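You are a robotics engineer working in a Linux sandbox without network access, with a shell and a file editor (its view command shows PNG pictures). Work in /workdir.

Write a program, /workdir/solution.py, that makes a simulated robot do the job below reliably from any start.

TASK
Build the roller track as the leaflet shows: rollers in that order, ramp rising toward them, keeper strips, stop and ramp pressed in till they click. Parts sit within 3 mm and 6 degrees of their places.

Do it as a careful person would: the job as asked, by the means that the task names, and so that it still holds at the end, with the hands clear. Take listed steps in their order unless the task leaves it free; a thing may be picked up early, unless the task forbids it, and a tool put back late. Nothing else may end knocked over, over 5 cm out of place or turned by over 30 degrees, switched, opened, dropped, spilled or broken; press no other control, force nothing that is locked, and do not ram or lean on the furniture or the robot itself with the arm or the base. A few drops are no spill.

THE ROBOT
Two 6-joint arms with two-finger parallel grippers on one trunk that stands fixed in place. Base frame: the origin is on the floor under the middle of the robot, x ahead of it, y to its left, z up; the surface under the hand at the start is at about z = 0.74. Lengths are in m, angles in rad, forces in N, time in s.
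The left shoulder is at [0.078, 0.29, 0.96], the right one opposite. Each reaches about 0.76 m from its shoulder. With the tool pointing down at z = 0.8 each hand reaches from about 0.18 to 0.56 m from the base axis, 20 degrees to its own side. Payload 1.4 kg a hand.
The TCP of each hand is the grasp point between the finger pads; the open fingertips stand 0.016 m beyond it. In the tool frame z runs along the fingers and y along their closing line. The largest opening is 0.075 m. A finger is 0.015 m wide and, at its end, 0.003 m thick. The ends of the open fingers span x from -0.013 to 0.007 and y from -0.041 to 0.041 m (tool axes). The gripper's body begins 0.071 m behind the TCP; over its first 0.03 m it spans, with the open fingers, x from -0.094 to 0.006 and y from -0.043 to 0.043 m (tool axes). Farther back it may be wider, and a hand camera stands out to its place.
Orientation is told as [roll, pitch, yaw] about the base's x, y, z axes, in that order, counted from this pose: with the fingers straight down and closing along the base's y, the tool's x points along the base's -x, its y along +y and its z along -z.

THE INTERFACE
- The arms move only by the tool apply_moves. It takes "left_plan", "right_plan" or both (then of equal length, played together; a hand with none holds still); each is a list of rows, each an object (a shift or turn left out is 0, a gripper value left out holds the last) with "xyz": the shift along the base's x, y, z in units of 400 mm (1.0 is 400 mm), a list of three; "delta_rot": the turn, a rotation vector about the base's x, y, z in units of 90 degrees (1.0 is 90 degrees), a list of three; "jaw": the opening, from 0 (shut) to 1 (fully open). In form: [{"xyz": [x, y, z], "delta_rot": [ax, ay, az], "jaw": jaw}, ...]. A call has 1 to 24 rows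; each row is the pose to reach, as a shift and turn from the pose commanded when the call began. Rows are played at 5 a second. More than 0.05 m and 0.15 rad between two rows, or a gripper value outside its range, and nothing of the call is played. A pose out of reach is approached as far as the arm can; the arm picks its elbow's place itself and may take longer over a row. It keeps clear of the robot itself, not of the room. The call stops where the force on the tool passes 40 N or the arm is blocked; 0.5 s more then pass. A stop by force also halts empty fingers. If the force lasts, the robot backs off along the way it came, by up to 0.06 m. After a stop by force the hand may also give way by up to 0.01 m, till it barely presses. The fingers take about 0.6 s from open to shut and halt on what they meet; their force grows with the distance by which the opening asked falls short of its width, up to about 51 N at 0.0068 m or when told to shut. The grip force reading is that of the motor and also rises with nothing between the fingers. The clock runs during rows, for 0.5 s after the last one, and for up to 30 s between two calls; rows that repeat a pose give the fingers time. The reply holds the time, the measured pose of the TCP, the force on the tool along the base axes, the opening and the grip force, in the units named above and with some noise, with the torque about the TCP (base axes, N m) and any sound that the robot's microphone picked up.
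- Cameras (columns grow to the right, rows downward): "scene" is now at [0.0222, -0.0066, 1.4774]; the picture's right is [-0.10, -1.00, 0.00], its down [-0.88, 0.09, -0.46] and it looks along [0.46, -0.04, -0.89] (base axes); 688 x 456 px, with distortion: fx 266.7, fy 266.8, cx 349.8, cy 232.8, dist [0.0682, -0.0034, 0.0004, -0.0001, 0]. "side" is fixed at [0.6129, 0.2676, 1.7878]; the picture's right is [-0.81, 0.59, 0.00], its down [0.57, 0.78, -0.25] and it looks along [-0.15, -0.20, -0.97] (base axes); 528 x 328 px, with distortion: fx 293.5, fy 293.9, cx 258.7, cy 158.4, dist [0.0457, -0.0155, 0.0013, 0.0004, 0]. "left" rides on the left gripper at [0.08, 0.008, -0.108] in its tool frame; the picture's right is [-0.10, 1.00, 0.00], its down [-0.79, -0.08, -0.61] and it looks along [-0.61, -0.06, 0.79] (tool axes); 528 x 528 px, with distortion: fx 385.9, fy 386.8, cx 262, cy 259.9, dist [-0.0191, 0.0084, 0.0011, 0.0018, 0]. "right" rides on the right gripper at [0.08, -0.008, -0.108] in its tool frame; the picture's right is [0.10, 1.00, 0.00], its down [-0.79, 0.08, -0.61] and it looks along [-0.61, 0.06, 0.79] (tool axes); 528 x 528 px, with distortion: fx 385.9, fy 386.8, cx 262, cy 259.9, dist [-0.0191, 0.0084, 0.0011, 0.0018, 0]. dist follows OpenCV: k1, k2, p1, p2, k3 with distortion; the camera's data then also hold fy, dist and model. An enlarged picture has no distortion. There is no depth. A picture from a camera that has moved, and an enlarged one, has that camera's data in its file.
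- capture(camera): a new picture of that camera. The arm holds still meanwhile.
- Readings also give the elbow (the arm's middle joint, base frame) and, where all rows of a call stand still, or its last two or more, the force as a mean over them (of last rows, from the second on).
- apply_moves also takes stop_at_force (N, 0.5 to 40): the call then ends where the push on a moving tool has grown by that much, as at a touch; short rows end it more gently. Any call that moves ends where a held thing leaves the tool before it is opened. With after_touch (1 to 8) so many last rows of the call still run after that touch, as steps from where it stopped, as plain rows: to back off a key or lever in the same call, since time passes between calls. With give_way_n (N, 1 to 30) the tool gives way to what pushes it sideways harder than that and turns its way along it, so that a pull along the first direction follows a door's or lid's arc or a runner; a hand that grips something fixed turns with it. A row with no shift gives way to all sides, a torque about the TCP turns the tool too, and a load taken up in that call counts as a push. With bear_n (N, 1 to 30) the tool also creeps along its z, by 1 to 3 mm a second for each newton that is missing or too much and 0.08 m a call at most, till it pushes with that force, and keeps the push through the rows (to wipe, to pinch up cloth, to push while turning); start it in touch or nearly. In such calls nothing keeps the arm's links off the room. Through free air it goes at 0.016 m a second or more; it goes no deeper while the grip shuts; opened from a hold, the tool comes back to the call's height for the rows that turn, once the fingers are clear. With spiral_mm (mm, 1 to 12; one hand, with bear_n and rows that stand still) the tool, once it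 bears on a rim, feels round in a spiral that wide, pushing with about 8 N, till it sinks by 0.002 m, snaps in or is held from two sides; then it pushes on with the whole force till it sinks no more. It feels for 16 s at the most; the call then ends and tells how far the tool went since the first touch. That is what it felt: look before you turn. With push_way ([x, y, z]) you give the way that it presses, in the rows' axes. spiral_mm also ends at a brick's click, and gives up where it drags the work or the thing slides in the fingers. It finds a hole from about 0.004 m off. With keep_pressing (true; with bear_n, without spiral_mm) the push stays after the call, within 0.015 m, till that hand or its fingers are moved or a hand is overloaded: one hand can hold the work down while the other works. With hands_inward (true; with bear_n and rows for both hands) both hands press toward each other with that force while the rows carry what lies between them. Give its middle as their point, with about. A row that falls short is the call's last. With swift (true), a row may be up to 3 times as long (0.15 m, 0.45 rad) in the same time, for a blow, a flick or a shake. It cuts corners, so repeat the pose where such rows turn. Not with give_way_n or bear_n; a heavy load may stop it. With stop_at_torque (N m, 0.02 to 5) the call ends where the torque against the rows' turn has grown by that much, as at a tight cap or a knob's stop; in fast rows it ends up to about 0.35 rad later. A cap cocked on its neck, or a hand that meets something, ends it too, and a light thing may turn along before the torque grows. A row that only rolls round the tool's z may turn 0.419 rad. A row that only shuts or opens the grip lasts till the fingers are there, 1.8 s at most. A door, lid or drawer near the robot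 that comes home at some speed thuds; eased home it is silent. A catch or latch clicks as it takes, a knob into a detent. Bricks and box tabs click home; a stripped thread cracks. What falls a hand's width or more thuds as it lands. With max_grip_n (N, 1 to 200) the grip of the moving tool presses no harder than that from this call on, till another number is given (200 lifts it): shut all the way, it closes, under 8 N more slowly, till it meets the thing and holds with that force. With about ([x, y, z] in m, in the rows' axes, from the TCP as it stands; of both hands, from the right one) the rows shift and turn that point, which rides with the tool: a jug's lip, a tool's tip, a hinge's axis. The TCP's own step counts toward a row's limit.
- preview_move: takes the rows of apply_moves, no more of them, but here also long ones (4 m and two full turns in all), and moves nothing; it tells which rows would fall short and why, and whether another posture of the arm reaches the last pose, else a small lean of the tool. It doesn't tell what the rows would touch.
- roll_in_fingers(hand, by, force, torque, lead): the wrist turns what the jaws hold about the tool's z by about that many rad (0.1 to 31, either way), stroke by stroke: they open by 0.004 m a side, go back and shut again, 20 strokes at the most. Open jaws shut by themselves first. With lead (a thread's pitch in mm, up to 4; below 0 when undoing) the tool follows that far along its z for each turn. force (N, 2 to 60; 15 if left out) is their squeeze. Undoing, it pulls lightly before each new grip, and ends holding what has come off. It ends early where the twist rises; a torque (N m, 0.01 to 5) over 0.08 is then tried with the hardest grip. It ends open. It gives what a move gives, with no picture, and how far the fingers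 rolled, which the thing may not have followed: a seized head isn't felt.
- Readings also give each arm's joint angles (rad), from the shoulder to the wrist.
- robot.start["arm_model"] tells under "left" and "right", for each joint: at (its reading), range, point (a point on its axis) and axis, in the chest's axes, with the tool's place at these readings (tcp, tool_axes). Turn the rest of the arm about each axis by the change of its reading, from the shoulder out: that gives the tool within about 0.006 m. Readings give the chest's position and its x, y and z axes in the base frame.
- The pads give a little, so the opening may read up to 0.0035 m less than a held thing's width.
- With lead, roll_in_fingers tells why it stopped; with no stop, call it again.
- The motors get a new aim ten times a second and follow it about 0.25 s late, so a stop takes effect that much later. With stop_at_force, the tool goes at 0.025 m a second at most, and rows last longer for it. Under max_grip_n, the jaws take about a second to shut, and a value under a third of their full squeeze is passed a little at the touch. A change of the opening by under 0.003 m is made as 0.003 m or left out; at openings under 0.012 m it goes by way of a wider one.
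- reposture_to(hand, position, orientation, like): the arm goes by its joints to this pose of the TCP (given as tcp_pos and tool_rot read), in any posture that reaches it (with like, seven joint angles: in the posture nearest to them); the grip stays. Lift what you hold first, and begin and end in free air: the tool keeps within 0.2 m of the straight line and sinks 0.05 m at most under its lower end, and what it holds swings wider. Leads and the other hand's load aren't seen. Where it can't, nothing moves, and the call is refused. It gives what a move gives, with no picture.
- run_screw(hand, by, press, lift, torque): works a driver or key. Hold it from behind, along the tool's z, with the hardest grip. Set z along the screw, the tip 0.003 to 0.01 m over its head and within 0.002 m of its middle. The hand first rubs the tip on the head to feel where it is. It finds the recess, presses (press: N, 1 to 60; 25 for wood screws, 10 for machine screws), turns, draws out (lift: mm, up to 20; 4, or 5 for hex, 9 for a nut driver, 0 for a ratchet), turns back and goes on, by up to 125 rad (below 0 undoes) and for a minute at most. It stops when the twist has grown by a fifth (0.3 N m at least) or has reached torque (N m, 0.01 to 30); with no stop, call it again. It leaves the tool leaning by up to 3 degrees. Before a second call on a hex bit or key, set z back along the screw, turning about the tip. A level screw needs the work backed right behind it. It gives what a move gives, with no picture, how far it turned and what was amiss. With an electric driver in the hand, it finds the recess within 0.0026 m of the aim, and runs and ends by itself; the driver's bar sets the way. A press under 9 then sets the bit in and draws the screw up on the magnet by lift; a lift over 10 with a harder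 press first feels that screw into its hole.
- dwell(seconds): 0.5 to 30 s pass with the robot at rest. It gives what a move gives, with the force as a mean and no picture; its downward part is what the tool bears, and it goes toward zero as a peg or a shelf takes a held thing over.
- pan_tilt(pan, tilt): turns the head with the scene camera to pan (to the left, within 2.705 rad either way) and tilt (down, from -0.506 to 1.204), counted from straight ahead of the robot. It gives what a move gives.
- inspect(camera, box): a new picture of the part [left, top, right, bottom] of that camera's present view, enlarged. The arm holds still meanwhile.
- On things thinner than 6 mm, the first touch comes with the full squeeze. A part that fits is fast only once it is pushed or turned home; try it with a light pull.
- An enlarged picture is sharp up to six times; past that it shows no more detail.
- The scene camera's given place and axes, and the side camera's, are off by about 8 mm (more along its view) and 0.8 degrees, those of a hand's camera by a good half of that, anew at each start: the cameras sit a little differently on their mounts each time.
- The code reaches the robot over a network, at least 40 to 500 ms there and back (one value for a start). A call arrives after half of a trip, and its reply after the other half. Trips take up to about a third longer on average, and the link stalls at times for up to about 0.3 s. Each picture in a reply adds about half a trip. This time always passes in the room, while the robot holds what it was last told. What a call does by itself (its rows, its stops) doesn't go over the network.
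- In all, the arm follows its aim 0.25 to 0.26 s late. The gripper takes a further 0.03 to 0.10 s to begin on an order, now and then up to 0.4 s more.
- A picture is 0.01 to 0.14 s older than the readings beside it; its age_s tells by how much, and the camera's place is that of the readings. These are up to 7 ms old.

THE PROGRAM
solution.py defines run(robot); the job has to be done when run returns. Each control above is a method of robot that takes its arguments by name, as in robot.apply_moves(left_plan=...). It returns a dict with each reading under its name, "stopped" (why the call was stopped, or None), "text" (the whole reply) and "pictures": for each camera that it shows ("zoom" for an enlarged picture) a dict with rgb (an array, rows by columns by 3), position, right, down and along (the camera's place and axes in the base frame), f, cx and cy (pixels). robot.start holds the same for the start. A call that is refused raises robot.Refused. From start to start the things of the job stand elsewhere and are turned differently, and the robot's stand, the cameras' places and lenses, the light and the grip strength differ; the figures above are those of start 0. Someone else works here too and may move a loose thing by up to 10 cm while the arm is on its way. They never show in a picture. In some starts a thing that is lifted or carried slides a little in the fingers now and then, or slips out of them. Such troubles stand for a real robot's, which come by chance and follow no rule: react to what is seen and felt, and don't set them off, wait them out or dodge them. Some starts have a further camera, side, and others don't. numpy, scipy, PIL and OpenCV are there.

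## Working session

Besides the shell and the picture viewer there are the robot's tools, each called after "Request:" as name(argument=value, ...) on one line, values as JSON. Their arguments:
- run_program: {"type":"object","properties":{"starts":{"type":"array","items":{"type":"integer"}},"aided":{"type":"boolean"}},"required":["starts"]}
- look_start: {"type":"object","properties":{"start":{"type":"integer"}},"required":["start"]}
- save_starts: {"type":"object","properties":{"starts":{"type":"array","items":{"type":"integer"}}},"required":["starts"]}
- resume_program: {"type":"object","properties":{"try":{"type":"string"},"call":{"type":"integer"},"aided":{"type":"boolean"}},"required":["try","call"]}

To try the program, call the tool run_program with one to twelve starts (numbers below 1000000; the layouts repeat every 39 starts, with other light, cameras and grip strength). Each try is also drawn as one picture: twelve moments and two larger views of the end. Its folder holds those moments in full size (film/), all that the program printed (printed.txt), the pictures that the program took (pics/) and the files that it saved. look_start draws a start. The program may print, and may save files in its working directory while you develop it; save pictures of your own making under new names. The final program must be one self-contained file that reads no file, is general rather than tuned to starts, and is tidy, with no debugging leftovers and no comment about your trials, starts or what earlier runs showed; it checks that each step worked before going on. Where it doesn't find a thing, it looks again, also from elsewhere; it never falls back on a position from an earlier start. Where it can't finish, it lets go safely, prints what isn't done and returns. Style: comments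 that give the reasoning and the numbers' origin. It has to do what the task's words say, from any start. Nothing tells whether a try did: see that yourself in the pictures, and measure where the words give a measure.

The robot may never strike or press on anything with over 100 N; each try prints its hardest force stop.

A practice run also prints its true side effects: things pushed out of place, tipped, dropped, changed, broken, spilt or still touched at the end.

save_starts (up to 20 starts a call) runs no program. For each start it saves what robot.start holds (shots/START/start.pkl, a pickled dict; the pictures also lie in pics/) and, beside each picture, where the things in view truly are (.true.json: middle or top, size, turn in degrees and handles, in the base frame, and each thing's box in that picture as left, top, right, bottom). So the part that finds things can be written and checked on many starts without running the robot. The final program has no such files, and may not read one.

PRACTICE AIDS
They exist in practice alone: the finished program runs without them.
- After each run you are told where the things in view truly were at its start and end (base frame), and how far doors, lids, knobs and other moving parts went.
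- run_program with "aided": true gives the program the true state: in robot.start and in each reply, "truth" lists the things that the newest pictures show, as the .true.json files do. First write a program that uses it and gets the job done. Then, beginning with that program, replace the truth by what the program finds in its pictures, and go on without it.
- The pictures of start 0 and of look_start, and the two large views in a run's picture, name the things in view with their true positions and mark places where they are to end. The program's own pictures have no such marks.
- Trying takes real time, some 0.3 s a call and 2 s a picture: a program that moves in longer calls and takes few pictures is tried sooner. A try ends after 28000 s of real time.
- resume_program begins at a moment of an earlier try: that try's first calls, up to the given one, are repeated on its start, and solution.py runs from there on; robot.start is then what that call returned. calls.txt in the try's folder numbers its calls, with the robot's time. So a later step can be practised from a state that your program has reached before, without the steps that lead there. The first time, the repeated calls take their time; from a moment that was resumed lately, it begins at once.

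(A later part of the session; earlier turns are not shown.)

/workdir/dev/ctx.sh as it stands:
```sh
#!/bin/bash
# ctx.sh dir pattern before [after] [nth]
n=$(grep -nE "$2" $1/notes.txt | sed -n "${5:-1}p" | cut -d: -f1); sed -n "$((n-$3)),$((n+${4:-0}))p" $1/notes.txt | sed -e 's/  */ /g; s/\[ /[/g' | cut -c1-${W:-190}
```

Request:
run_program(starts=[3003,3004,3005,3006,3007,3008,3009,3011,3013,3014], aided=true)

```text
start 3003: the program ran to its end; ended at 1414 s after 740 calls; force stops 0; side effects: none; picture: runs/053_start3003/film.png
truly, at the start (base frame, m): track channel middle [0.367, 0.03, 0.756], turned -92.0 degrees; plain roller middle [0.306, 0.335, 0.763], turned 0.0 degrees; brake roller middle [0.372, -0.335, 0.763], turned 0.0 degrees; plain roller middle [0.437, 0.335, 0.763], turned 0.0 degrees; plain roller middle [0.504, 0.335, 0.763], turned 0.0 degrees; brake roller middle [0.503, -0.335, 0.763], turned 0.0 degrees; plain roller middle [0.437, -0.335, 0.763], turned 0.0 degrees; plain roller middle [0.305, -0.335, 0.763], turned 0.0 degrees; entry roller middle [0.371, 0.335, 0.763], turned 0.0 degrees; keeper strip middle [0.635, 0.174, 0.745], turned 91.0 degrees; keeper strip middle [0.486, 0.136, 0.763], turned 73.0 degrees; keeper strip middle [0.491, -0.135, 0.763], turned -90.0 degrees; keeper strip middle [0.603, -0.068, 0.745], turned 101.0 degrees; carton stop middle [0.251, -0.124, 0.751], turned -154.0 degrees; entry ramp middle [0.256, 0.185, 0.755], turned -75.0 degrees
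truly, at the end (base frame, m): track channel middle [0.367, 0.03, 0.756], turned -92.0 degrees; plain roller middle [0.373, 0.212, 0.765], turned -92.0 degrees; brake roller middle [0.366, 0.005, 0.765], turned 88.0 degrees; plain roller middle [0.369, 0.108, 0.765], turned -92.0 degrees; plain roller middle [0.368, 0.056, 0.765], turned -92.0 degrees; brake roller middle [0.371, 0.16, 0.765], turned 88.0 degrees; plain roller middle [0.363, -0.099, 0.765], turned 88.0 degrees; plain roller middle [0.364, -0.048, 0.765], turned 88.0 degrees; entry roller middle [0.36, -0.152, 0.765], turned -91.0 degrees; keeper strip middle [0.336, -0.072, 0.762], turned -92.0 degrees; keeper strip middle [0.399, 0.133, 0.762], turned -92.0 degrees; keeper strip middle [0.392, -0.074, 0.762], turned -92.0 degrees; keeper strip middle [0.343, 0.135, 0.762], turned 88.0 degrees; carton stop middle [0.375, 0.255, 0.778], turned 88.0 degrees; entry ramp middle [0.359, -0.192, 0.764], turned -92.0 degrees
The roller track is built.
troubles 0 real 906 cpu 142

start 3004: the program ran to its end; ended at 1719 s after 823 calls; force stops 0; side effects: none; picture: runs/053_start3004/film.png
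truly, at the start (base frame, m): track channel middle [0.456, -0.059, 0.756], turned -94.0 degrees; plain roller middle [0.406, 0.285, 0.763], turned 0.0 degrees; brake roller middle [0.472, -0.385, 0.763], turned 0.0 degrees; plain roller middle [0.537, 0.285, 0.763], turned 0.0 degrees; plain roller middle [0.604, 0.285, 0.763], turned 0.0 degrees; brake roller middle [0.603, -0.385, 0.763], turned 0.0 degrees; plain roller middle [0.537, -0.385, 0.763], turned 0.0 degrees; plain roller middle [0.405, -0.385, 0.763], turned 0.0 degrees; entry roller middle [0.471, 0.285, 0.763], turned 0.0 degrees; keeper strip middle [0.591, 0.085, 0.763], turned -90.0 degrees; keeper strip middle [0.689, 0.038, 0.748], turned -119.0 degrees; keeper strip middle [0.578, -0.129, 0.763], turned -85.0 degrees; keeper strip middle [0.649, -0.282, 0.747], turned -163.0 degrees; carton stop middle [0.326, -0.267, 0.751], turned -178.0 degrees; entry ramp middle [0.337, -0.135, 0.755], turned -79.0 degrees
truly, at the end (base frame, m): track channel middle [0.455, -0.059, 0.756], turned -94.0 degrees; plain roller middle [0.468, 0.122, 0.765], turned -94.0 degrees; brake roller middle [0.453, -0.084, 0.765], turned 86.0 degrees; plain roller middle [0.46, 0.019, 0.765], turned -94.0 degrees; plain roller middle [0.456, -0.033, 0.765], turned -94.0 degrees; brake roller middle [0.464, 0.071, 0.765], turned 85.0 degrees; plain roller middle [0.445, -0.188, 0.765], turned 86.0 degrees; plain roller middle [0.449, -0.137, 0.765], turned 85.0 degrees; entry roller middle [0.441, -0.24, 0.765], turned -94.0 degrees; keeper strip middle [0.434, 0.047, 0.762], turned -94.0 degrees; keeper strip middle [0.419, -0.16, 0.762], turned -94.0 degrees; keeper strip middle [0.475, -0.164, 0.762], turned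 -94.0 degrees; keeper strip middle [0.49, 0.043, 0.762], turned -94.0 degrees; carton stop middle [0.471, 0.166, 0.778], turned -94.0 degrees; entry ramp middle [0.438, -0.28, 0.764], turned -94.0 degrees
Setback: the fingers missed the keeper strip
Setback: the fingers missed the keeper strip
The roller track is built.
troubles 2 real 1040 cpu 167

start 3005: the program ran to its end; ended at 806 s after 484 calls; force stops 0; side effects: rt roller2 on the floor; picture: runs/053_start3005/film.png
truly, at the start (base frame, m): track channel middle [0.454, -0.091, 0.756], turned -84.0 degrees; plain roller middle [0.356, 0.285, 0.763], turned 0.0 degrees; brake roller middle [0.422, -0.385, 0.763], turned 0.0 degrees; plain roller middle [0.487, 0.285, 0.763], turned 0.0 degrees; plain roller middle [0.554, 0.285, 0.763], turned 0.0 degrees; brake roller middle [0.553, -0.385, 0.763], turned 0.0 degrees; plain roller middle [0.487, -0.385, 0.763], turned 0.0 degrees; plain roller middle [0.355, -0.385, 0.763], turned 0.0 degrees; entry roller middle [0.421, 0.285, 0.763], turned 0.0 degrees; keeper strip middle [0.541, 0.085, 0.763], turned -90.0 degrees; keeper strip middle [0.308, 0.144, 0.745], turned 69.0 degrees; keeper strip middle [0.658, -0.252, 0.745], turned 93.0 degrees; keeper strip middle [0.588, -0.185, 0.763], turned -90.0 degrees; carton stop middle [0.263, -0.352, 0.751], turned -8.0 degrees; entry ramp middle [0.303, -0.123, 0.755], turned -114.0 degrees
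truly, at the end (base frame, m): track channel middle [0.453, -0.091, 0.756], turned -84.0 degrees; plain roller middle [0.356, 0.285, 0.763], turned 0.0 degrees; brake roller middle [0.44, -0.485, 0.018], turned -108.0 degrees; plain roller middle [0.487, 0.285, 0.763], turned 0.0 degrees; plain roller middle [0.554, 0.285, 0.763], turned 0.0 degrees; brake roller middle [0.439, 0.038, 0.765], turned 95.0 degrees; plain roller middle [0.487, -0.385, 0.763], turned 0.0 degrees; plain roller middle [0.355, -0.385, 0.763], turned 0.0 degrees; entry roller middle [0.472, -0.273, 0.765], turned -84.0 degrees; keeper strip middle [0.541, 0.085, 0.763], turned -90.0 degrees; keeper strip middle [0.308, 0.144, 0.745], turned 69.0 degrees; keeper strip middle [0.658, -0.252, 0.745], turned 93.0 degrees; keeper strip middle [0.588, -0.185, 0.763], turned -90.0 degrees; carton stop middle [0.263, -0.352, 0.751], turned -8.0 degrees; entry ramp middle [0.303, -0.123, 0.755], turned -114.0 degrees
Setback: stopped in row 6 (right hand): the held thing left the tool; the commanded pose is now the measured one
Setback: stopped in row 7 (right hand): the held thing left the tool; the commanded pose is now the measured one
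Setback: a part is missing
Setback: a part is missing
Setback: a part is missing
Setback: a part is missing
Gave up: a part is missing
Not done: red roller, white roller, white roller, white roller, white roller, white roller, keeper strip, keeper strip, keeper strip, keeper strip, stop, ramp
troubles 7 real 557 cpu 107

start 3006: the program ran to its end; ended at 1494 s after 818 calls; force stops 0; side effects: none; picture: runs/053_start3006/film.png
truly, at the start (base frame, m): track channel middle [0.456, 0.031, 0.756], turned -95.0 degrees; plain roller middle [0.356, 0.385, 0.763], turned 0.0 degrees; brake roller middle [0.422, -0.285, 0.763], turned 0.0 degrees; plain roller middle [0.487, 0.385, 0.763], turned 0.0 degrees; plain roller middle [0.554, 0.385, 0.763], turned 0.0 degrees; brake roller middle [0.553, -0.285, 0.763], turned 0.0 degrees; plain roller middle [0.487, -0.285, 0.763], turned 0.0 degrees; plain roller middle [0.355, -0.285, 0.763], turned 0.0 degrees; entry roller middle [0.421, 0.385, 0.763], turned 0.0 degrees; keeper strip middle [0.289, 0.083, 0.745], turned -174.0 degrees; keeper strip middle [0.62, 0.369, 0.745], turned 106.0 degrees; keeper strip middle [0.541, -0.085, 0.763], turned -90.0 degrees; keeper strip middle [0.655, -0.11, 0.745], turned -74.0 degrees; carton stop middle [0.344, 0.027, 0.751], turned -147.0 degrees; entry ramp middle [0.648, 0.13, 0.755], turned -34.0 degrees
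truly, at the end (base frame, m): track channel middle [0.456, 0.031, 0.756], turned -95.0 degrees; plain roller middle [0.473, 0.212, 0.765], turned -95.0 degrees; brake roller middle [0.453, 0.005, 0.765], turned 85.0 degrees; plain roller middle [0.458, 0.056, 0.765], turned -96.0 degrees; plain roller middle [0.463, 0.108, 0.765], turned -96.0 degrees; brake roller middle [0.468, 0.16, 0.765], turned 84.0 degrees; plain roller middle [0.444, -0.098, 0.765], turned 84.0 degrees; plain roller middle [0.449, -0.047, 0.765], turned 84.0 degrees; entry roller middle [0.439, -0.15, 0.765], turned -95.0 degrees; keeper strip middle [0.494, 0.131, 0.762], turned 85.0 degrees; keeper strip middle [0.474, -0.075, 0.762], turned 85.0 degrees; keeper strip middle [0.418, -0.07, 0.762], turned 85.0 degrees; keeper strip middle [0.438, 0.137, 0.762], turned -95.0 degrees; carton stop middle [0.477, 0.255, 0.778], turned 85.0 degrees; entry ramp middle [0.435, -0.19, 0.764], turned -95.0 degrees
The roller track is built.
troubles 0 real 993 cpu 170

start 3007: the program ran to its end; ended at 1487 s after 752 calls; force stops 0; side effects: none; picture: runs/053_start3007/film.png
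truly, at the start (base frame, m): track channel middle [0.426, 0.01, 0.756], turned -94.0 degrees; plain roller middle [0.356, 0.385, 0.763], turned 0.0 degrees; brake roller middle [0.422, -0.285, 0.763], turned 0.0 degrees; plain roller middle [0.487, 0.385, 0.763], turned 0.0 degrees; plain roller middle [0.554, 0.385, 0.763], turned 0.0 degrees; brake roller middle [0.553, -0.285, 0.763], turned 0.0 degrees; plain roller middle [0.487, -0.285, 0.763], turned 0.0 degrees; plain roller middle [0.355, -0.285, 0.763], turned 0.0 degrees; entry roller middle [0.421, 0.385, 0.763], turned 0.0 degrees; keeper strip middle [0.301, 0.18, 0.745], turned 104.0 degrees; keeper strip middle [0.666, 0.117, 0.745], turned 105.0 degrees; keeper strip middle [0.54, -0.085, 0.763], turned -90.0 degrees; keeper strip middle [0.577, -0.126, 0.763], turned -96.0 degrees; carton stop middle [0.294, -0.056, 0.751], turned -32.0 degrees; entry ramp middle [0.296, 0.022, 0.755], turned -32.0 degrees
truly, at the end (base frame, m): track channel middle [0.426, 0.01, 0.756], turned -94.0 degrees; plain roller middle [0.439, 0.192, 0.765], turned -94.0 degrees; brake roller middle [0.424, -0.016, 0.765], turned 86.0 degrees; plain roller middle [0.428, 0.035, 0.765], turned -94.0 degrees; plain roller middle [0.432, 0.087, 0.765], turned -94.0 degrees; brake roller middle [0.436, 0.14, 0.765], turned 85.0 degrees; plain roller middle [0.416, -0.12, 0.765], turned 85.0 degrees; plain roller middle [0.42, -0.068, 0.765], turned 86.0 degrees; entry roller middle [0.412, -0.171, 0.765], turned -95.0 degrees; keeper strip middle [0.462, 0.111, 0.762], turned 86.0 degrees; keeper strip middle [0.406, 0.115, 0.762], turned 86.0 degrees; keeper strip middle [0.39, -0.092, 0.762], turned -94.0 degrees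; keeper strip middle [0.446, -0.096, 0.762], turned -94.0 degrees; carton stop middle [0.443, 0.234, 0.778], turned -94.0 degrees; entry ramp middle [0.409, -0.212, 0.764], turned -94.0 degrees
The roller track is built.
troubles 0 real 934 cpu 154

start 3008: the program ran to its end; ended at 1407 s after 780 calls; force stops 0; side effects: none; picture: runs/053_start3008/film.png
truly, at the start (base frame, m): track channel middle [0.4, -0.044, 0.756], turned -97.0 degrees; plain roller middle [0.306, 0.285, 0.763], turned 0.0 degrees; brake roller middle [0.372, -0.385, 0.763], turned 0.0 degrees; plain roller middle [0.437, 0.285, 0.763], turned 0.0 degrees; plain roller middle [0.504, 0.285, 0.763], turned 0.0 degrees; brake roller middle [0.503, -0.385, 0.763], turned 0.0 degrees; plain roller middle [0.437, -0.385, 0.763], turned 0.0 degrees; plain roller middle [0.305, -0.385, 0.763], turned 0.0 degrees; entry roller middle [0.371, 0.285, 0.763], turned 0.0 degrees; keeper strip middle [0.284, -0.026, 0.745], turned -79.0 degrees; keeper strip middle [0.568, 0.13, 0.748], turned -116.0 degrees; keeper strip middle [0.49, -0.185, 0.763], turned -90.0 degrees; keeper strip middle [0.579, -0.183, 0.747], turned 85.0 degrees; carton stop middle [0.27, -0.251, 0.751], turned -63.0 degrees; entry ramp middle [0.266, 0.182, 0.755], turned 180.0 degrees; track layout card middle [0.728, -0.264, 0.873], turned -92.0 degrees
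truly, at the end (base frame, m): track channel middle [0.4, -0.044, 0.756], turned -97.0 degrees; plain roller middle [0.421, 0.137, 0.765], turned -97.0 degrees; brake roller middle [0.414, 0.085, 0.765], turned 84.0 degrees; plain roller middle [0.409, 0.033, 0.765], turned -97.0 degrees; plain roller middle [0.403, -0.019, 0.765], turned -96.0 degrees; brake roller middle [0.397, -0.07, 0.765], turned 83.0 degrees; plain roller middle [0.391, -0.122, 0.765], turned 83.0 degrees; plain roller middle [0.385, -0.174, 0.765], turned 83.0 degrees; entry roller middle [0.379, -0.225, 0.765], turned -96.0 degrees; keeper strip middle [0.36, -0.144, 0.762], turned 83.0 degrees; keeper strip middle [0.384, 0.062, 0.762], turned 83.0 degrees; keeper strip middle [0.416, -0.151, 0.762], turned 83.0 degrees; keeper strip middle [0.44, 0.055, 0.762], turned -97.0 degrees; carton stop middle [0.426, 0.179, 0.778], turned -97.0 degrees; entry ramp middle [0.374, -0.265, 0.764], turned -97.0 degrees
The roller track is built.
troubles 0 real 964 cpu 167

start 3009: the program ran to its end; ended at 1563 s after 805 calls; force stops 0; side effects: none; picture: runs/053_start3009/film.png
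truly, at the start (base frame, m): track channel middle [0.445, 0.05, 0.756], turned -90.0 degrees; plain roller middle [0.356, 0.385, 0.763], turned 0.0 degrees; brake roller middle [0.422, -0.285, 0.763], turned 0.0 degrees; plain roller middle [0.487, 0.385, 0.763], turned 0.0 degrees; plain roller middle [0.554, 0.385, 0.763], turned 0.0 degrees; brake roller middle [0.553, -0.285, 0.763], turned 0.0 degrees; plain roller middle [0.487, -0.285, 0.763], turned 0.0 degrees; plain roller middle [0.355, -0.285, 0.763], turned 0.0 degrees; entry roller middle [0.421, 0.385, 0.763], turned 0.0 degrees; keeper strip middle [0.541, 0.186, 0.763], turned -90.0 degrees; keeper strip middle [0.589, 0.185, 0.763], turned -90.0 degrees; keeper strip middle [0.614, 0.02, 0.745], turned 152.0 degrees; keeper strip middle [0.628, -0.242, 0.747], turned 95.0 degrees; carton stop middle [0.334, 0.043, 0.751], turned -49.0 degrees; entry ramp middle [0.673, 0.207, 0.755], turned 151.0 degrees
truly, at the end (base frame, m): track channel middle [0.443, 0.05, 0.756], turned -90.0 degrees; plain roller middle [0.442, 0.232, 0.765], turned -90.0 degrees; brake roller middle [0.442, 0.024, 0.765], turned 90.0 degrees; plain roller middle [0.442, 0.075, 0.765], turned -90.0 degrees; plain roller middle [0.442, 0.128, 0.765], turned -90.0 degrees; brake roller middle [0.442, 0.18, 0.765], turned 90.0 degrees; plain roller middle [0.442, -0.08, 0.765], turned 90.0 degrees; plain roller middle [0.442, -0.028, 0.765], turned 90.0 degrees; entry roller middle [0.442, -0.133, 0.765], turned -90.0 degrees; keeper strip middle [0.471, 0.154, 0.762], turned 90.0 degrees; keeper strip middle [0.415, 0.154, 0.762], turned -90.0 degrees; keeper strip middle [0.471, -0.054, 0.762], turned 90.0 degrees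; keeper strip middle [0.415, -0.054, 0.762], turned 90.0 degrees; carton stop middle [0.443, 0.275, 0.778], turned -90.0 degrees; entry ramp middle [0.443, -0.172, 0.764], turned -90.0 degrees
Setback: stopped in row 3 (left hand): the held thing left the tool; the commanded pose is now the measured one
The roller track is built.
troubles 1 real 1020 cpu 157

start 3011: the program ran to its end; ended at 1590 s after 820 calls; force stops 0; side effects: rt keeper3 on the floor; picture: runs/053_start3011/film.png
truly, at the start (base frame, m): track channel middle [0.345, 0.05, 0.756], turned -90.0 degrees; plain roller middle [0.256, 0.385, 0.763], turned 0.0 degrees; brake roller middle [0.322, -0.285, 0.763], turned 0.0 degrees; plain roller middle [0.387, 0.385, 0.763], turned 0.0 degrees; plain roller middle [0.454, 0.385, 0.763], turned 0.0 degrees; brake roller middle [0.453, -0.285, 0.763], turned 0.0 degrees; plain roller middle [0.387, -0.285, 0.763], turned 0.0 degrees; plain roller middle [0.255, -0.285, 0.763], turned 0.0 degrees; entry roller middle [0.321, 0.385, 0.763], turned 0.0 degrees; keeper strip middle [0.428, 0.221, 0.763], turned 107.0 degrees; keeper strip middle [0.489, 0.185, 0.763], turned -90.0 degrees; keeper strip middle [0.208, -0.263, 0.747], turned -93.0 degrees; keeper strip middle [0.565, 0.168, 0.745], turned -93.0 degrees; carton stop middle [0.241, -0.066, 0.751], turned 119.0 degrees; entry ramp middle [0.23, 0.184, 0.755], turned -61.0 degrees; leaflet middle [0.724, 0.284, 0.873], turned -93.0 degrees
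truly, at the end (base frame, m): track channel middle [0.344, 0.05, 0.756], turned -90.0 degrees; plain roller middle [0.344, 0.232, 0.765], turned -90.0 degrees; brake roller middle [0.345, 0.18, 0.765], turned 90.0 degrees; plain roller middle [0.344, 0.128, 0.765], turned -90.0 degrees; plain roller middle [0.344, 0.075, 0.765], turned -90.0 degrees; brake roller middle [0.344, 0.024, 0.765], turned 90.0 degrees; plain roller middle [0.344, -0.08, 0.765], turned 90.0 degrees; plain roller middle [0.344, -0.028, 0.765], turned 90.0 degrees; entry roller middle [0.344, -0.132, 0.765], turned -90.0 degrees; keeper strip middle [0.372, 0.154, 0.762], turned 90.0 degrees; keeper strip middle [0.316, -0.054, 0.762], turned 90.0 degrees; keeper strip middle [-0.217, -0.372, 0.005], turned -129.0 degrees; keeper strip middle [0.372, -0.054, 0.762], turned 90.0 degrees; carton stop middle [0.241, -0.066, 0.751], turned 119.0 degrees; entry ramp middle [0.23, 0.184, 0.755], turned -61.0 degrees
Setback: a part is missing
Setback: a part is missing
Setback: a part is missing
Setback: a part is missing
Setback: a part is missing
Gave up: a part is missing
Not done: keeper strip, stop, ramp
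troubles 6 real 951 cpu 163

start 3013: the program ran to its end; ended at 1614 s after 766 calls; force stops 0; side effects: none; picture: runs/053_start3013/film.png
truly, at the start (base frame, m): track channel middle [0.472, 0.02, 0.756], turned -87.0 degrees; plain roller middle [0.356, 0.335, 0.763], turned 0.0 degrees; brake roller middle [0.422, -0.335, 0.763], turned 0.0 degrees; plain roller middle [0.487, 0.335, 0.763], turned 0.0 degrees; plain roller middle [0.554, 0.335, 0.763], turned 0.0 degrees; brake roller middle [0.553, -0.335, 0.763], turned 0.0 degrees; plain roller middle [0.487, -0.335, 0.763], turned 0.0 degrees; plain roller middle [0.355, -0.335, 0.763], turned 0.0 degrees; entry roller middle [0.421, 0.335, 0.763], turned 0.0 degrees; keeper strip middle [0.541, 0.135, 0.763], turned -90.0 degrees; keeper strip middle [0.632, 0.135, 0.747], turned -101.0 degrees; keeper strip middle [0.54, -0.135, 0.763], turned -90.0 degrees; keeper strip middle [0.646, -0.178, 0.745], turned 89.0 degrees; carton stop middle [0.294, -0.179, 0.751], turned 140.0 degrees; entry ramp middle [0.36, -0.091, 0.755], turned 99.0 degrees
truly, at the end (base frame, m): track channel middle [0.472, 0.02, 0.756], turned -87.0 degrees; plain roller middle [0.462, 0.202, 0.765], turned -87.0 degrees; brake roller middle [0.473, -0.005, 0.765], turned 93.0 degrees; plain roller middle [0.467, 0.098, 0.765], turned -87.0 degrees; plain roller middle [0.47, 0.046, 0.765], turned -87.0 degrees; brake roller middle [0.465, 0.15, 0.765], turned 92.0 degrees; plain roller middle [0.479, -0.109, 0.765], turned 93.0 degrees; plain roller middle [0.476, -0.058, 0.765], turned 93.0 degrees; entry roller middle [0.481, -0.162, 0.765], turned -87.0 degrees; keeper strip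 middle [0.494, 0.125, 0.762], turned -87.0 degrees; keeper strip middle [0.438, 0.122, 0.762], turned 93.0 degrees; keeper strip middle [0.449, -0.085, 0.762], turned -87.0 degrees; keeper strip middle [0.505, -0.082, 0.762], turned 93.0 degrees; carton stop middle [0.46, 0.245, 0.778], turned -87.0 degrees; entry ramp middle [0.484, -0.201, 0.764], turned -87.0 degrees
The roller track is built.
troubles 0 real 1010 cpu 151

start 3014: the program ran to its end; ended at 2910 s after 1364 calls; force stops 1, the hardest at 40 N; side effects: none; picture: runs/053_start3014/film.png
truly, at the start (base frame, m): track channel middle [0.397, -0.083, 0.756], turned -94.0 degrees; plain roller middle [0.306, 0.285, 0.763], turned 0.0 degrees; brake roller middle [0.372, -0.385, 0.763], turned 0.0 degrees; plain roller middle [0.437, 0.285, 0.763], turned 0.0 degrees; plain roller middle [0.504, 0.285, 0.763], turned 0.0 degrees; brake roller middle [0.503, -0.385, 0.763], turned 0.0 degrees; plain roller middle [0.437, -0.385, 0.763], turned 0.0 degrees; plain roller middle [0.305, -0.385, 0.763], turned 0.0 degrees; entry roller middle [0.371, 0.285, 0.763], turned 0.0 degrees; keeper strip middle [0.491, 0.085, 0.763], turned -90.0 degrees; keeper strip middle [0.621, 0.191, 0.745], turned 111.0 degrees; keeper strip middle [0.453, -0.147, 0.747], turned -95.0 degrees; keeper strip middle [0.556, -0.36, 0.747], turned 94.0 degrees; carton stop middle [0.265, -0.212, 0.751], turned -62.0 degrees; entry ramp middle [0.261, 0.022, 0.755], turned -74.0 degrees
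truly, at the end (base frame, m): track channel middle [0.397, -0.083, 0.756], turned -94.0 degrees; plain roller middle [0.399, -0.057, 0.765], turned -93.0 degrees; brake roller middle [0.406, 0.047, 0.765], turned 86.0 degrees; plain roller middle [0.409, 0.098, 0.765], turned -94.0 degrees; plain roller middle [0.402, -0.006, 0.765], turned -94.0 degrees; brake roller middle [0.395, -0.109, 0.765], turned 85.0 degrees; plain roller middle [0.392, -0.161, 0.765], turned 86.0 degrees; plain roller middle [0.388, -0.213, 0.765], turned -94.0 degrees; entry roller middle [0.385, -0.265, 0.765], turned -94.0 degrees; keeper strip middle [0.432, 0.018, 0.762], turned -94.0 degrees; keeper strip middle [0.418, -0.189, 0.762], turned 86.0 degrees; keeper strip middle [0.453, -0.104, 0.745], turned -96.0 degrees; keeper strip middle [0.362, -0.185, 0.762], turned -94.0 degrees; carton stop middle [0.265, -0.212, 0.751], turned -62.0 degrees; entry ramp middle [0.261, 0.022, 0.755], turned -74.0 degrees
Setback: stopped in row 6 (left hand): the held thing left the tool; the commanded pose is now the measured one
Setback: the pictures of the keeper strip disagree
Setback: the keeper strip is not where it was
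Setback: the keeper strip is not where it was
Setback: the keeper strip is not where it was
Setback: the keeper strip is not where it was
Setback: the keeper strip is not where it was
Setback: the keeper strip is not where it was
Setback: the keeper strip is not where it was
Setback: stopped in row 7 (left hand): the force on the tool passed its limit at 40 N (the readings are from after the stop); the commanded pose is now the measured one
Setback: the keeper strip is not where it was
Setback: no way to take the keeper strip
Setback: the keeper strip is not where it was
Setback: the keeper strip is not where it was
Setback: the keeper strip is not where it was
Setback: the keeper strip is not where it was
Setback: the keeper strip is not where it was
Setback: the keeper strip is not where it was
Setback: the keeper strip is not where it was
Setback: the keeper strip is not where it was
Setback: the keeper strip is not where it was
Setback: the keeper strip is not where it was
Setback: the keeper strip is not where it was
Setback: the keeper strip is not where it was
Setback: the keeper strip is not where it was
Setback: the keeper strip is not where it was
Setback: the keeper strip is not where it was
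Setback: the keeper strip is not where it was
Setback: the keeper strip is not where it was
Setback: the keeper strip is not where it was
Gave up: the keeper strip is not where it was
Not done: keeper strip, stop, ramp
troubles 31 real 1787 cpu 533
```

```bash
cd /workdir; W=200 dev/ctx.sh runs/053_start3005 'TROUBLE' 12 32; echo ======; W=200 dev/ctx.sh runs/053_start3011 'TROUBLE' 30 3
```

```text
 #37 sits call 199
SEATED blue roller t 337 [([0.472, -0.273, 0.765], -84.0, 11)] [([0.453, -0.091, 0.756], -84.0, 0)]
pick red roller right cost 0.5 [0.427 -0.387 0.763] w40 tip[0 0 10] dir[0. 0. -1.] lean0
 settle right 0 [-0.2 -0.3 -0.7] 0.13
 loose red roller [0.82] 0.82 [0.1 -0. 0.4] [1.4 -0.5 0.1] up 89.9
 #38 loose call 203
 settle right 0 [0.3 0.2 0. ] 0.23
 deep [-1.7 -1.2 -1.8]
 settle right 1 [0.8 0.2 0.1] 0.28
 down [0.9 2.9 1.3] [0.8 -0.1 -0.8] open 60
 gap 39.1 of 40.0 force 52
 >> 211 apply_moves stopped in row 6 (right hand): the held thing left the tool; the commanded pose is now the measured one
TROUBLE stopped in row 6 (right hand): the held thing left the tool; the commanded pose is now the measured one
 regained [-0.1 0.2 -0. 0. 0.1 -0.1]
 channel again [0.78 0.77 0.61 0.57] [-0. -0.7 0. -0. 0. 0.1]
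 review [('blu*', 0.84), ('red*', 0.72), ('kee', 0.81), ('kee', 0.91), ('kee', 0.9), ('kee', 0.86), ('red', 0.75), ('whi', 0.81), ('whi', 0.81), ('whi', 0.78), ('whi', 0.75), ('whi', 0.73), ('sto', 0.
 #39 view call 224
pick red roller right cost 0.7 [0.428 -0.388 0.763] w40 tip[-3 0 9] dir[0.34 0. -0.94] lean0
 settle right 0 [2.1 0.4 0.6] 0.61
 loose red roller [0.69] 0.69 [-0.1 0. -0.2] [-1.1 -0.5 0.4] up 89.9
 #40 loose call 228
 settle right 0 [-0.4 -0.7 0.8] 0.21
 down [0.7 -0.1 -1.3] [-0.9 -1.1 0.8] open 60
 gap 39.1 of 40.0 force 52
 held 0.74 gap 39.1 [0.4 -0. 0. -0. -0. 0. ]
 #41 held call 234
next goal cost 0.1 [0.463 -0.12 0.765]
 >> 236 apply_moves stopped in row 7 (right hand): the held thing left the tool; the commanded pose is now the measured one
TROUBLE stopped in row 7 (right hand): the held thing left the tool; the commanded pose is now the measured one
 >> 237 apply_moves heard: thud
 regained [-0.6 0.3 0.6 0. -0.1 -0.1]
 channel again [0.78 0.78 0.6 0.57] [-0. -0.6 0. -0. -0. 0.1]
 review [('blu*', 0.84), ('red*', 0.72), ('kee', 0.81), ('kee', 0.92), ('kee', 0.9), ('kee', 0.86), ('whi', 0.81), ('whi', 0.81), ('whi', 0.77), ('whi', 0.75), ('whi', 0.74), ('sto', 0.88), ('ram', 0.
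 #42 view call 247
 search left 0.24 0.45 []
 #43 search call 250
 search left 0.24 0.15 []
 #44 search call 253
 search left 0.4 0.45 []
 #45 search call 256
 search left 0.4 0.15 []
 #46 search call 259
 search left 0.58 0.45 []
 #47 search call 262
 search left 0.58 0.15 []
======
 #77 loose call 519
 pulled [-52. -98. -1.] [1.6 2.3 5.3]
 >> 523 apply_moves heard: thud, thud
 channel again [0.74 0.74 0.57 0.57] [0.7 -0. 0. 0. -0. 0.1]
 review [('blu*', 0.72), ('red*', 0.74), ('red*', 0.7), ('whi*', 0.8), ('whi*', 0.76), ('whi*', 0.76), ('whi*', 0.75), ('whi*', 0.74), ('kee*', 0.86), ('kee*', 0.86), ('kee*', 0.81), ('sto', 0.73), ('
 #78 view call 534
 search left 0.24 0.45 []
 #79 search call 537
 search left 0.24 0.15 []
 #80 search call 540
 search left 0.4 0.45 []
 #81 search call 543
 search left 0.4 0.15 []
 #82 search call 546
 search left 0.58 0.45 []
 #83 search call 549
 search left 0.58 0.15 []
 #84 search call 552
 search right 0.24 0.45 []
 #85 search call 558
 search right 0.24 0.15 []
 #86 search call 561
 search right 0.4 0.45 []
 #87 search call 564
 search right 0.4 0.15 []
 #88 search call 567
 search right 0.58 0.45 []
 #89 search call 570
 search right 0.58 0.15 []
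 #90 search call 573
TROUBLE a part is missing
 channel again [0.74 0.74 0.57 0.56] [0.7 -0. 0. 0. -0. 0.1]
 review [('blu*', 0.72), ('red*', 0.74), ('red*', 0.7), ('whi*', 0.8), ('whi*', 0.76), ('whi*', 0.76), ('whi*', 0.75), ('whi*', 0.74), ('kee*', 0.86), ('kee*', 0.86), ('kee*', 0.81), ('sto', 0.73), ('
 #91 view call 583
```

```bash
cd /workdir; W=220 dev/ctx.sh runs/053_start3011 'pulled' 16 1;  grep -n -E 'drag|pulled' runs/053_start3011/notes.txt | cut -c1-200; ls runs/053_start3011/pics | tail -60 | grep png | tr '\n' ' '; cat dev/multi.py
```

```text
SEATED keeper strip t 978 [([0.372, -0.054, 0.763], 90.0, 0)] [([0.344, 0.05, 0.756], -90.0, 0)]
press keeper strip left 0.0 [0. 0. -1.]
 settle left 0 [-1.5 0.1 -2.8] 0.55
 channel 0.72 [-0.8 -1.4 0.2 0.1 -0.5 -0. ]
 settle left 1 [0.2 -0.3 -0. ] 0.10
 touch [-0.5 -0.2 -0.4] [0.4 1. 5.7]
 press 11 [-2. 1.5 -2.4] [0.8 1.1 13.5]
 press 18 [-2.9 2.1 -3.5] [1.8 1.4 21.6]
 >> 508 apply_moves heard: snap
 press 24 [-5.2 4.4 -9.7] [1.7 0.6 27.6]
pressed True -0.4 [([0.372, -0.054, 0.762], 90.0, 0)]
 drag depth 0 39 6.3
drag keeper strip right [0.221 -0.183 0.765] [-0.56 -0.12 -0.82] [-0.038 -0.092 0. ]
 settle right 1 [0.7 0.3 -1.2] 0.16
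 loose keeper strip [0.73 0.45 0.73 0.65] 0.65 [-0.1 8.9 0.2] [1.4 5.1 -1.7] up 7.9
 #77 loose call 519
 pulled [-52. -98. -1.] [1.6 2.3 5.3]
 >> 523 apply_moves heard: thud, thud
374: drag depth 0 39 6.3
375:drag keeper strip right [ 0.221 -0.183  0.765] [-0.56 -0.12 -0.82] [-0.038 -0.092  0.   ]
379:   pulled [-52. -98.  -1.] [1.6 2.3 5.3]
795_left.png 798_left.png 801_left.png 804_left.png 810_right.png 813_right.png 816_right.png 819_right.png 823_right.png 826_right.png 829_scene.png 830_zoom.png 831_zoom.png 832_zoom.png 833_zoom.png 834_zoom.png 835_zoom.png 836_zoom.png 839_left.png 842_left.png 845_left.png 848_left.png 851_left.png 854_left.png 860_right.png 863_right.png 866_right.png 869_right.png 872_right.png 876_right.png # multi.py run start:idx ... : kept pictures of several tries with their items
exec(open('/workdir/dev/lib.py').read())
import functools
@functools.lru_cache(1)
def L(s): return pickle.load(open('/workdir/runs/%s_start%s/log.pkl'%(sys.argv[1],s),'rb'))['log']
ims=[]
for a in sys.argv[2:]:
    s,i=a.split(':'); l=L(s)[int(i)]; p=unkeep(l); items=[(KINDS[n].shape,inv(p.at)@T) for n,T in l.get('items',[])][:1 if l['tag']!='view' else None]; hid=[]
    if l.get('mount') is not None: g=make_gripper(l['gap']); del g.planes[-1]; hid=[(g,inv(l['mount']),0)]
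    ims.append(overlay(p,items,hid,scale=400/p.size[0],gam=.75,step=5)[:330])
mont(ims,4,'/tmp/m.png',None,sys.argv[2:])
```

View /workdir/runs/053_start3011/film.png

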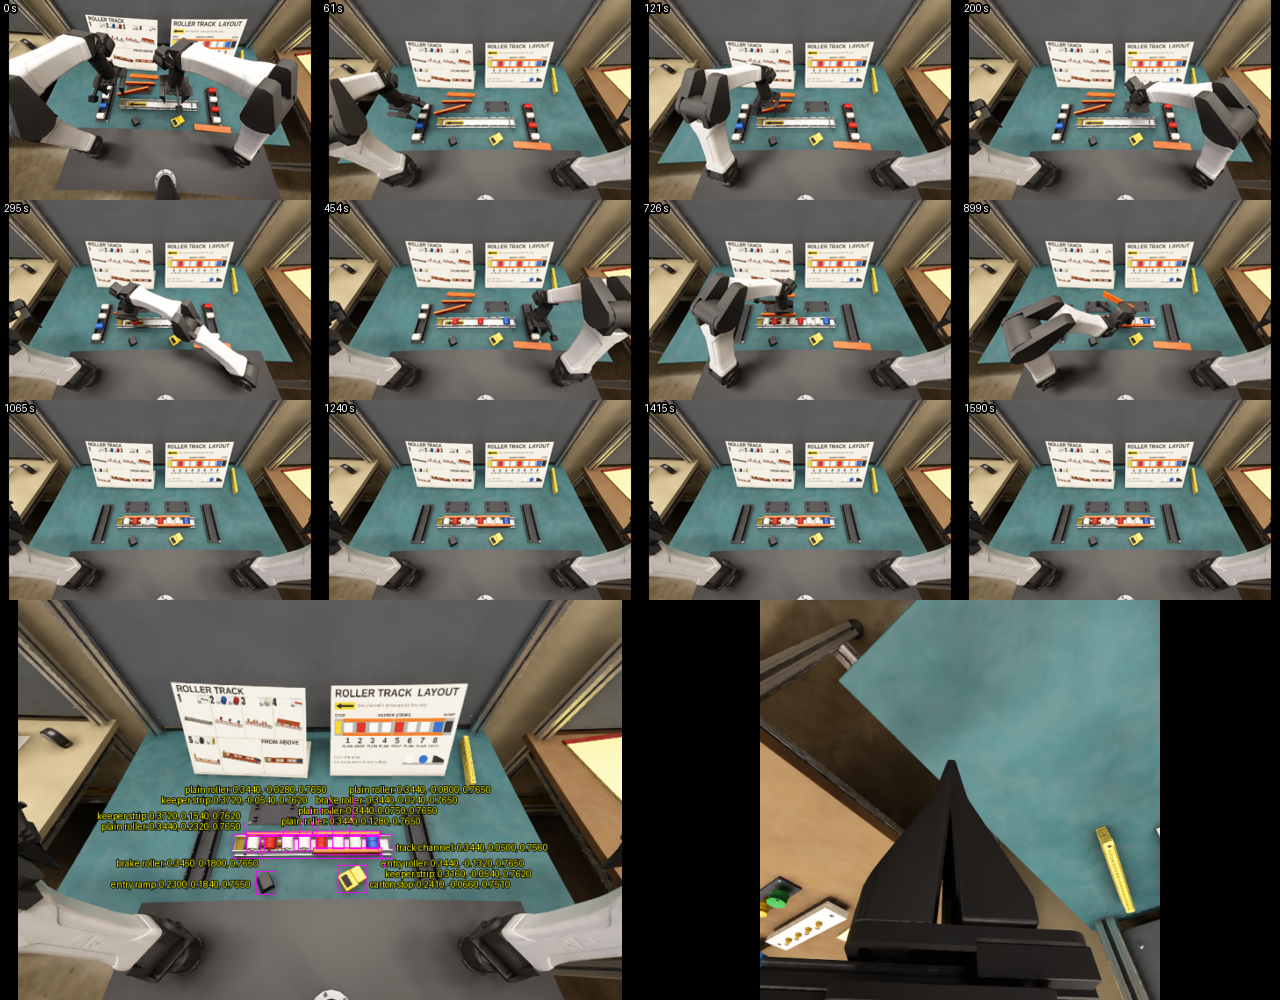

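```bash
cd /workdir; W=170 dev/ctx.sh runs/053_start3014 'TROUBLE' 8 75 | grep -v -E 'channel again|review|settle'; cat dev/at.py
```

```text
 loose keeper strip [0.91 0.29 0.92] 0.91 [-0.1 0.4 0.1] [0.3 -0.7 -0.1] up 89.6
 #64 loose call 376
 deep [-0.7 -0.1 -2.8]
 down [0.2 2.2 2.5] [-1.8 0.6 -1.1] open 33
 gap 12.0 of 13.2 force 50
 >> 384 apply_moves stopped in row 6 (left hand): the held thing left the tool; the commanded pose is now the measured one
TROUBLE stopped in row 6 (left hand): the held thing left the tool; the commanded pose is now the measured one
 regained [-0.2 -0.4 0.1 0. 0. 0.1]
 #65 view call 398
pick keeper strip left cost 1.0 [0.493 0.084 0.763] w13 tip[52 0 30] dir[0. 0. -1.] lean0
 loose keeper strip [0.89 0.3 0.89] 0.89 [-0. 0.2 -0.3] [-0.2 0.3 0.5] up 89.8
 #66 loose call 403
 deep [-2. 0.7 -3.3]
 down [1.3 1.8 1.2] [-1.5 0.8 0.7] open 33
 gap 12.0 of 13.2 force 50
 held 0.81 gap 12.0 [1.7 0. 0.7 0.3 0. -0.2]
 #67 held call 411
next goal cost 0.5 [0.434 0.018 0.748]
 held 0.80 gap 12.0 [-0.1 -0. 0.4 -0.1 0.3 0.2]
 #68 held call 416
 channel 0.82 [0.1 1.2 -0. -0.1 -0.2 0. ]
 wall [-0.6 0.9 0.4] [-0.7 0.8 -0.2]
 low [-0.8 1.1 0.4] [0.1 -0.6 0.8]
 slide 5 [0.8 -0.4 -1. ] [-2.7 4.5 -0.6]
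 slide 1 [0.6 -0.4 -1.6] [-2.3 2.6 -0.3]
 slide -3 [3. -0.6 -0.8] [-1.5 3.7 0.1]
 slide -7 [6.2 -0.6 0.1] [-2.5 2.9 -0.1]
 level [3.9 1.1 2.6] [1.6 -1.5 1. ]
inserted 1 0
 channel 0.81 [-1.9 0.4 1. -0.2 -0.3 0.2]
 sits keeper strip [0.9 0.05] [1.1 1. 0.6 1. -0.4 -0.1]
 #69 sits call 429
SEATED keeper strip t 863 [([0.432, 0.018, 0.763], -94.0, 0)] [([0.397, -0.083, 0.756], -94.0, 0)]
press keeper strip right 0.0 [0. 0. -1.]
 channel 0.64 [0.7 -1.3 0. 1.1 0.3 -0.3]
 touch [-1.3 1. -0.7] [1.3 1.3 4.7]
 press 11 [-4.3 0.9 -3.1] [0.6 -0.9 14.9]
 press 18 [-6.7 -0.4 -5.8] [2.9 0.3 21.9]
 >> 442 apply_moves heard: snap
 press 24 [-8.1 -1. -9.5] [4.4 0.9 28.2]
pressed True -0.7 [([0.432, 0.018, 0.762], -94.0, 0)]
pick keeper strip right cost 7.5 [0.557 -0.359 0.748] w38 tip[40 -3 19] dir[0. -1. 0.] lean0
 loose keeper strip [0.8 0.65 0.85 0.83] 0.83 [0.1 -0.8 -0.1] [2.4 -19. -1.4] up 8.0
 #70 loose call 448
pick keeper strip right cost 7.6 [0.559 -0.378 0.747] w38 tip[-60 -3 19] dir[0. -1. 0.] lean0
 loose keeper strip [0.62 0.45 0.8 0.78] 0.78 [0.2 0.3 0. ] [-0.6 11.2 -1.8] up 7.7
 #71 loose call 453
pick keeper strip right cost 7.5 [0.559 -0.367 0.745] w38 tip[40 -3 19] dir[0. -1. 0.] lean0
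 loose keeper strip [0.82 0.62 0.84 0.83] 0.83 [-0.3 0.1 0. ] [-0.2 8. 1.2] up 7.6
 #72 loose call 458
TROUBLE the pictures of the keeper strip disagree
 #73 view call 471
pick keeper strip left cost 8.0 [0.623 0.191 0.745] w38 tip[40 -1 19] dir[-0.26 -0.97 0. ] lean0
 loose keeper strip [0.92 0.51 0.92 0.92] 0.92 [-0.3 -0.5 -0.2] [0.4 -0.3 -0.3] up 7.8
 #74 loose call 476
 down [0.4 0.2 3.2] [1.6 0.9 8. ] open 58
 gap 36.8 of 38.0 force 50
 held 0.85 gap 36.8 [0.2 -0.4 -0. -1.9 -0.3 -1.6]
 #75 held call 484
next air cost 7.4 [0.384 0.013 0.874]
to right w13 tip[-52 0 30] dir[0. 0. -1.] lean0
 held 0.78 gap 36.8 [0. 0. -0.2 -0.7 0.2 0.4]
 #76 held call 489
 held 0.82 gap 36.8 [0. 0. -0. 0.2 -0. 0.1]
# exec: at(dir,idx) -> bench as it was at that kept picture (offline)
exec(open('/workdir/dev/lib.py').read())
import gzip,functools
NOTES=[]; LOG=[{}]
def note(*a): NOTES.append(' '.join(str(x) for x in a))
def keep(*a,**k): pass
def mmdeg(T): return np.round(log_pose(T)*([1e3]*3+[1/DEG]*3),1)
def describe(k,i):
    g=k if isinstance(k,Grasps) else GRASPS[k.shape]; H=g.held[i]; A=g.at[i]
    return 'w%.0f tip%s dir%s lean%.0f'%(g.width[i]*1e3,np.round(apply(H,[0,0,TIP])*1e3).astype(int),np.round(H[:3,2],2),apart(A,H)[1]/DEG)
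class Fake:
    Refused=KeyError
    def __init__(s): s.start=dict(pickle.load(open('/workdir/shots/0/start.pkl','rb')))
FAKE=Fake()
@functools.lru_cache(2)
def logof(d): return pickle.load(open(d+'/log.pkl','rb'))['log'],pickle.load(gzip.open(d+'/cp_cal.pkl','rb'))
def put(a,T,gap):
    R=chain(a.hand,a.angles_for(T))[0]; L=a.link.last=dict(a.link.last)
    L[a.hand+'_tcp_pos']=R[:3,3]; L[a.hand+'_tool_rot']=Rotation.from_matrix(R[:3,:3]@DOWN.T).as_euler('xyz'); L[a.hand+'_finger_gap']=gap; a.aim=R
def at(d,i):
    L,S=logof(d); l=L[i]; st=l['state']; b=Bench(FAKE); b.__dict__.update(S['rest']); b.inland=inland_of(b.mat)
    b.fixtures=[Thing(KINDS[n],T) for n,T in st['fixtures']]; b.parts=[Thing(KINDS[n],T) for n,T,_ in st['parts']]
    for p,(_,_,s) in zip(b.parts,st['parts']): p.seat=s
    for a,d,s in zip(b.arms,S['arms'],st['arms']):
        a.fault=d['fault']; put(a,s['T'],s['gap']); a.held=None if s['held'] is None else b.parts[s['held']]; a.grip,a.meant,a.width=s['grip'],s['meant'],s['width']
        if a.held: a.held.T=a.T@a.grip
    return b,l
def sight(b,l):
    a=b.arms[HANDS.index(l['hand'])]; p=unkeep(l); a.look=lambda rows=None:p
    return Sight(b,a)
```

```bash
cd /workdir; grep -n 'TROUBLE' runs/053_start3014/notes.txt | head -4 | cut -c1-80; W=170 dev/ctx.sh runs/053_start3014 'TROUBLE' 32 28 3 | grep -v -E 'channel again|settle' 
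```

```text
274:TROUBLE stopped in row 6 (left hand): the held thing left the tool; the comm
330:TROUBLE the pictures of the keeper strip disagree
464:TROUBLE the keeper strip is not where it was
487:TROUBLE the keeper strip is not where it was
 touch [-0. 1.3 0.5] [0.2 -1. 6.5]
 press 11 [0.6 -0.7 -0.2] [0.3 0.2 15. ]
 >> 603 apply_moves heard: snap
 press 18 [0.8 -1. -2. ] [-1.4 0. 21.2]
pressed True 0.5 [([0.362, -0.185, 0.762], -94.0, 0)]
 drag depth 0 18 3.2
drag keeper strip right [0.452 -0.232 0.768] [0. 0. -1.] [0.023 -0.01 0. ]
 loose keeper strip [0.92 0.67 0.89 0.55] 0.92 [2.8 0.4 0.1] [1.2 1.2 -0.5] up -0.7
 #90 loose call 610
 pulled [18. -11. -1.] [-5.6 0.6 6.3]
 pulled [23. -13. -1.] [-3.8 -0.3 4. ]
 review [('blu*', 0.86), ('red*', 0.78), ('red*', 0.75), ('whi*', 0.8), ('whi*', 0.8), ('whi*', 0.79), ('whi*', 0.74), ('whi*', 0.74), ('kee*', 0.9), ('kee*', 0.66), ('ke
 #91 view call 624
 drag depth 0 13 3.3
drag keeper strip right [0.462 -0.065 0.763] [0. 0. -1.] [0.017 0.042 0. ]
 loose keeper strip [0.87 0.54 0.87 0.87] 0.87 [0.1 -2.2 -0.2] [-0.9 0.4 -0.6] up 7.6
 #92 loose call 630
 pulled [16. 43. -1.] [-4.1 -3.5 3.3]
 review [('blu*', 0.86), ('red*', 0.78), ('red*', 0.75), ('whi*', 0.8), ('whi*', 0.8), ('whi*', 0.79), ('whi*', 0.74), ('whi*', 0.74), ('kee*', 0.9), ('kee*', 0.66), ('ke
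 #93 view call 644
 drag depth 0 23 2.3
drag keeper strip right [0.455 -0.031 0.794] [0. 0. -1.] [0.025 0. 0. ]
 loose keeper strip [0.34 0.27 0.34 -0.2 ] 0.34 [-1.7 -0.9 -1. ] [3.1 6.7 -0.1] up 87.9
 #94 loose call 649
 loose keeper strip [-0.23 -0.38 -0.33 -0.2 ] -0.23 [-1.9 -0.4 -1.4] [-6. -0.4 0.1] up 88.0
 #95 loose call 651
TROUBLE the keeper strip is not where it was
 review [('blu*', 0.86), ('red*', 0.78), ('red*', 0.75), ('whi*', 0.8), ('whi*', 0.8), ('whi*', 0.79), ('whi*', 0.74), ('whi*', 0.74), ('kee*', 0.9), ('kee*', 0.66), ('ke
 #96 view call 662
 drag depth 0 34 3.4
drag keeper strip left [0.467 -0.035 0.765] [0.33 -0.08 -0.94] [0.025 0. 0. ]
 loose keeper strip [0.91 0.45 0.87 0.89] 0.89 [-0.9 1.1 -0.1] [0.8 -0.7 -0.9] up 7.9
 #97 loose call 667
 pulled [18. -3. -6.] [-7. 3. 6.]
 pulled [22. -3. -6.] [-7.3 3.3 4.9]
 pulled [26. -4. -6.] [-8.5 3.9 5.1]
 review [('blu*', 0.86), ('red*', 0.78), ('red*', 0.75), ('whi*', 0.8), ('whi*', 0.8), ('whi*', 0.79), ('whi*', 0.74), ('whi*', 0.74), ('kee*', 0.9), ('kee*', 0.66), ('ke
 #98 view call 683
 drag depth 0 21 2.3
drag keeper strip right [0.438 -0.202 0.794] [0. 0. -1.] [0.023 -0.01 0. ]
 loose keeper strip [-0.01 -0.03 -0.03 0.11] 0.11 [5.4 4.8 -0.7] [-5.7 3. -8.3] up 82.9
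 #99 loose call 688
 loose keeper strip [0.2 -0.02 0.16 0.21] 0.20 [0.2 2.4 0. ] [-4.6 0.4 -0.1] up 87.8
 #100 loose call 690
TROUBLE the keeper strip is not where it was
 review [('blu*', 0.86), ('red*', 0.78), ('red*', 0.75), ('whi*', 0.8), ('whi*', 0.8), ('whi*', 0.79), ('whi*', 0.74), ('whi*', 0.74), ('kee*', 0.9), ('kee*', 0.66), ('ke
 #101 view call 701
 drag depth 0 21 2.3
drag keeper strip right [0.438 -0.202 0.794] [0. 0. -1.] [0.023 -0.01 0. ]
```

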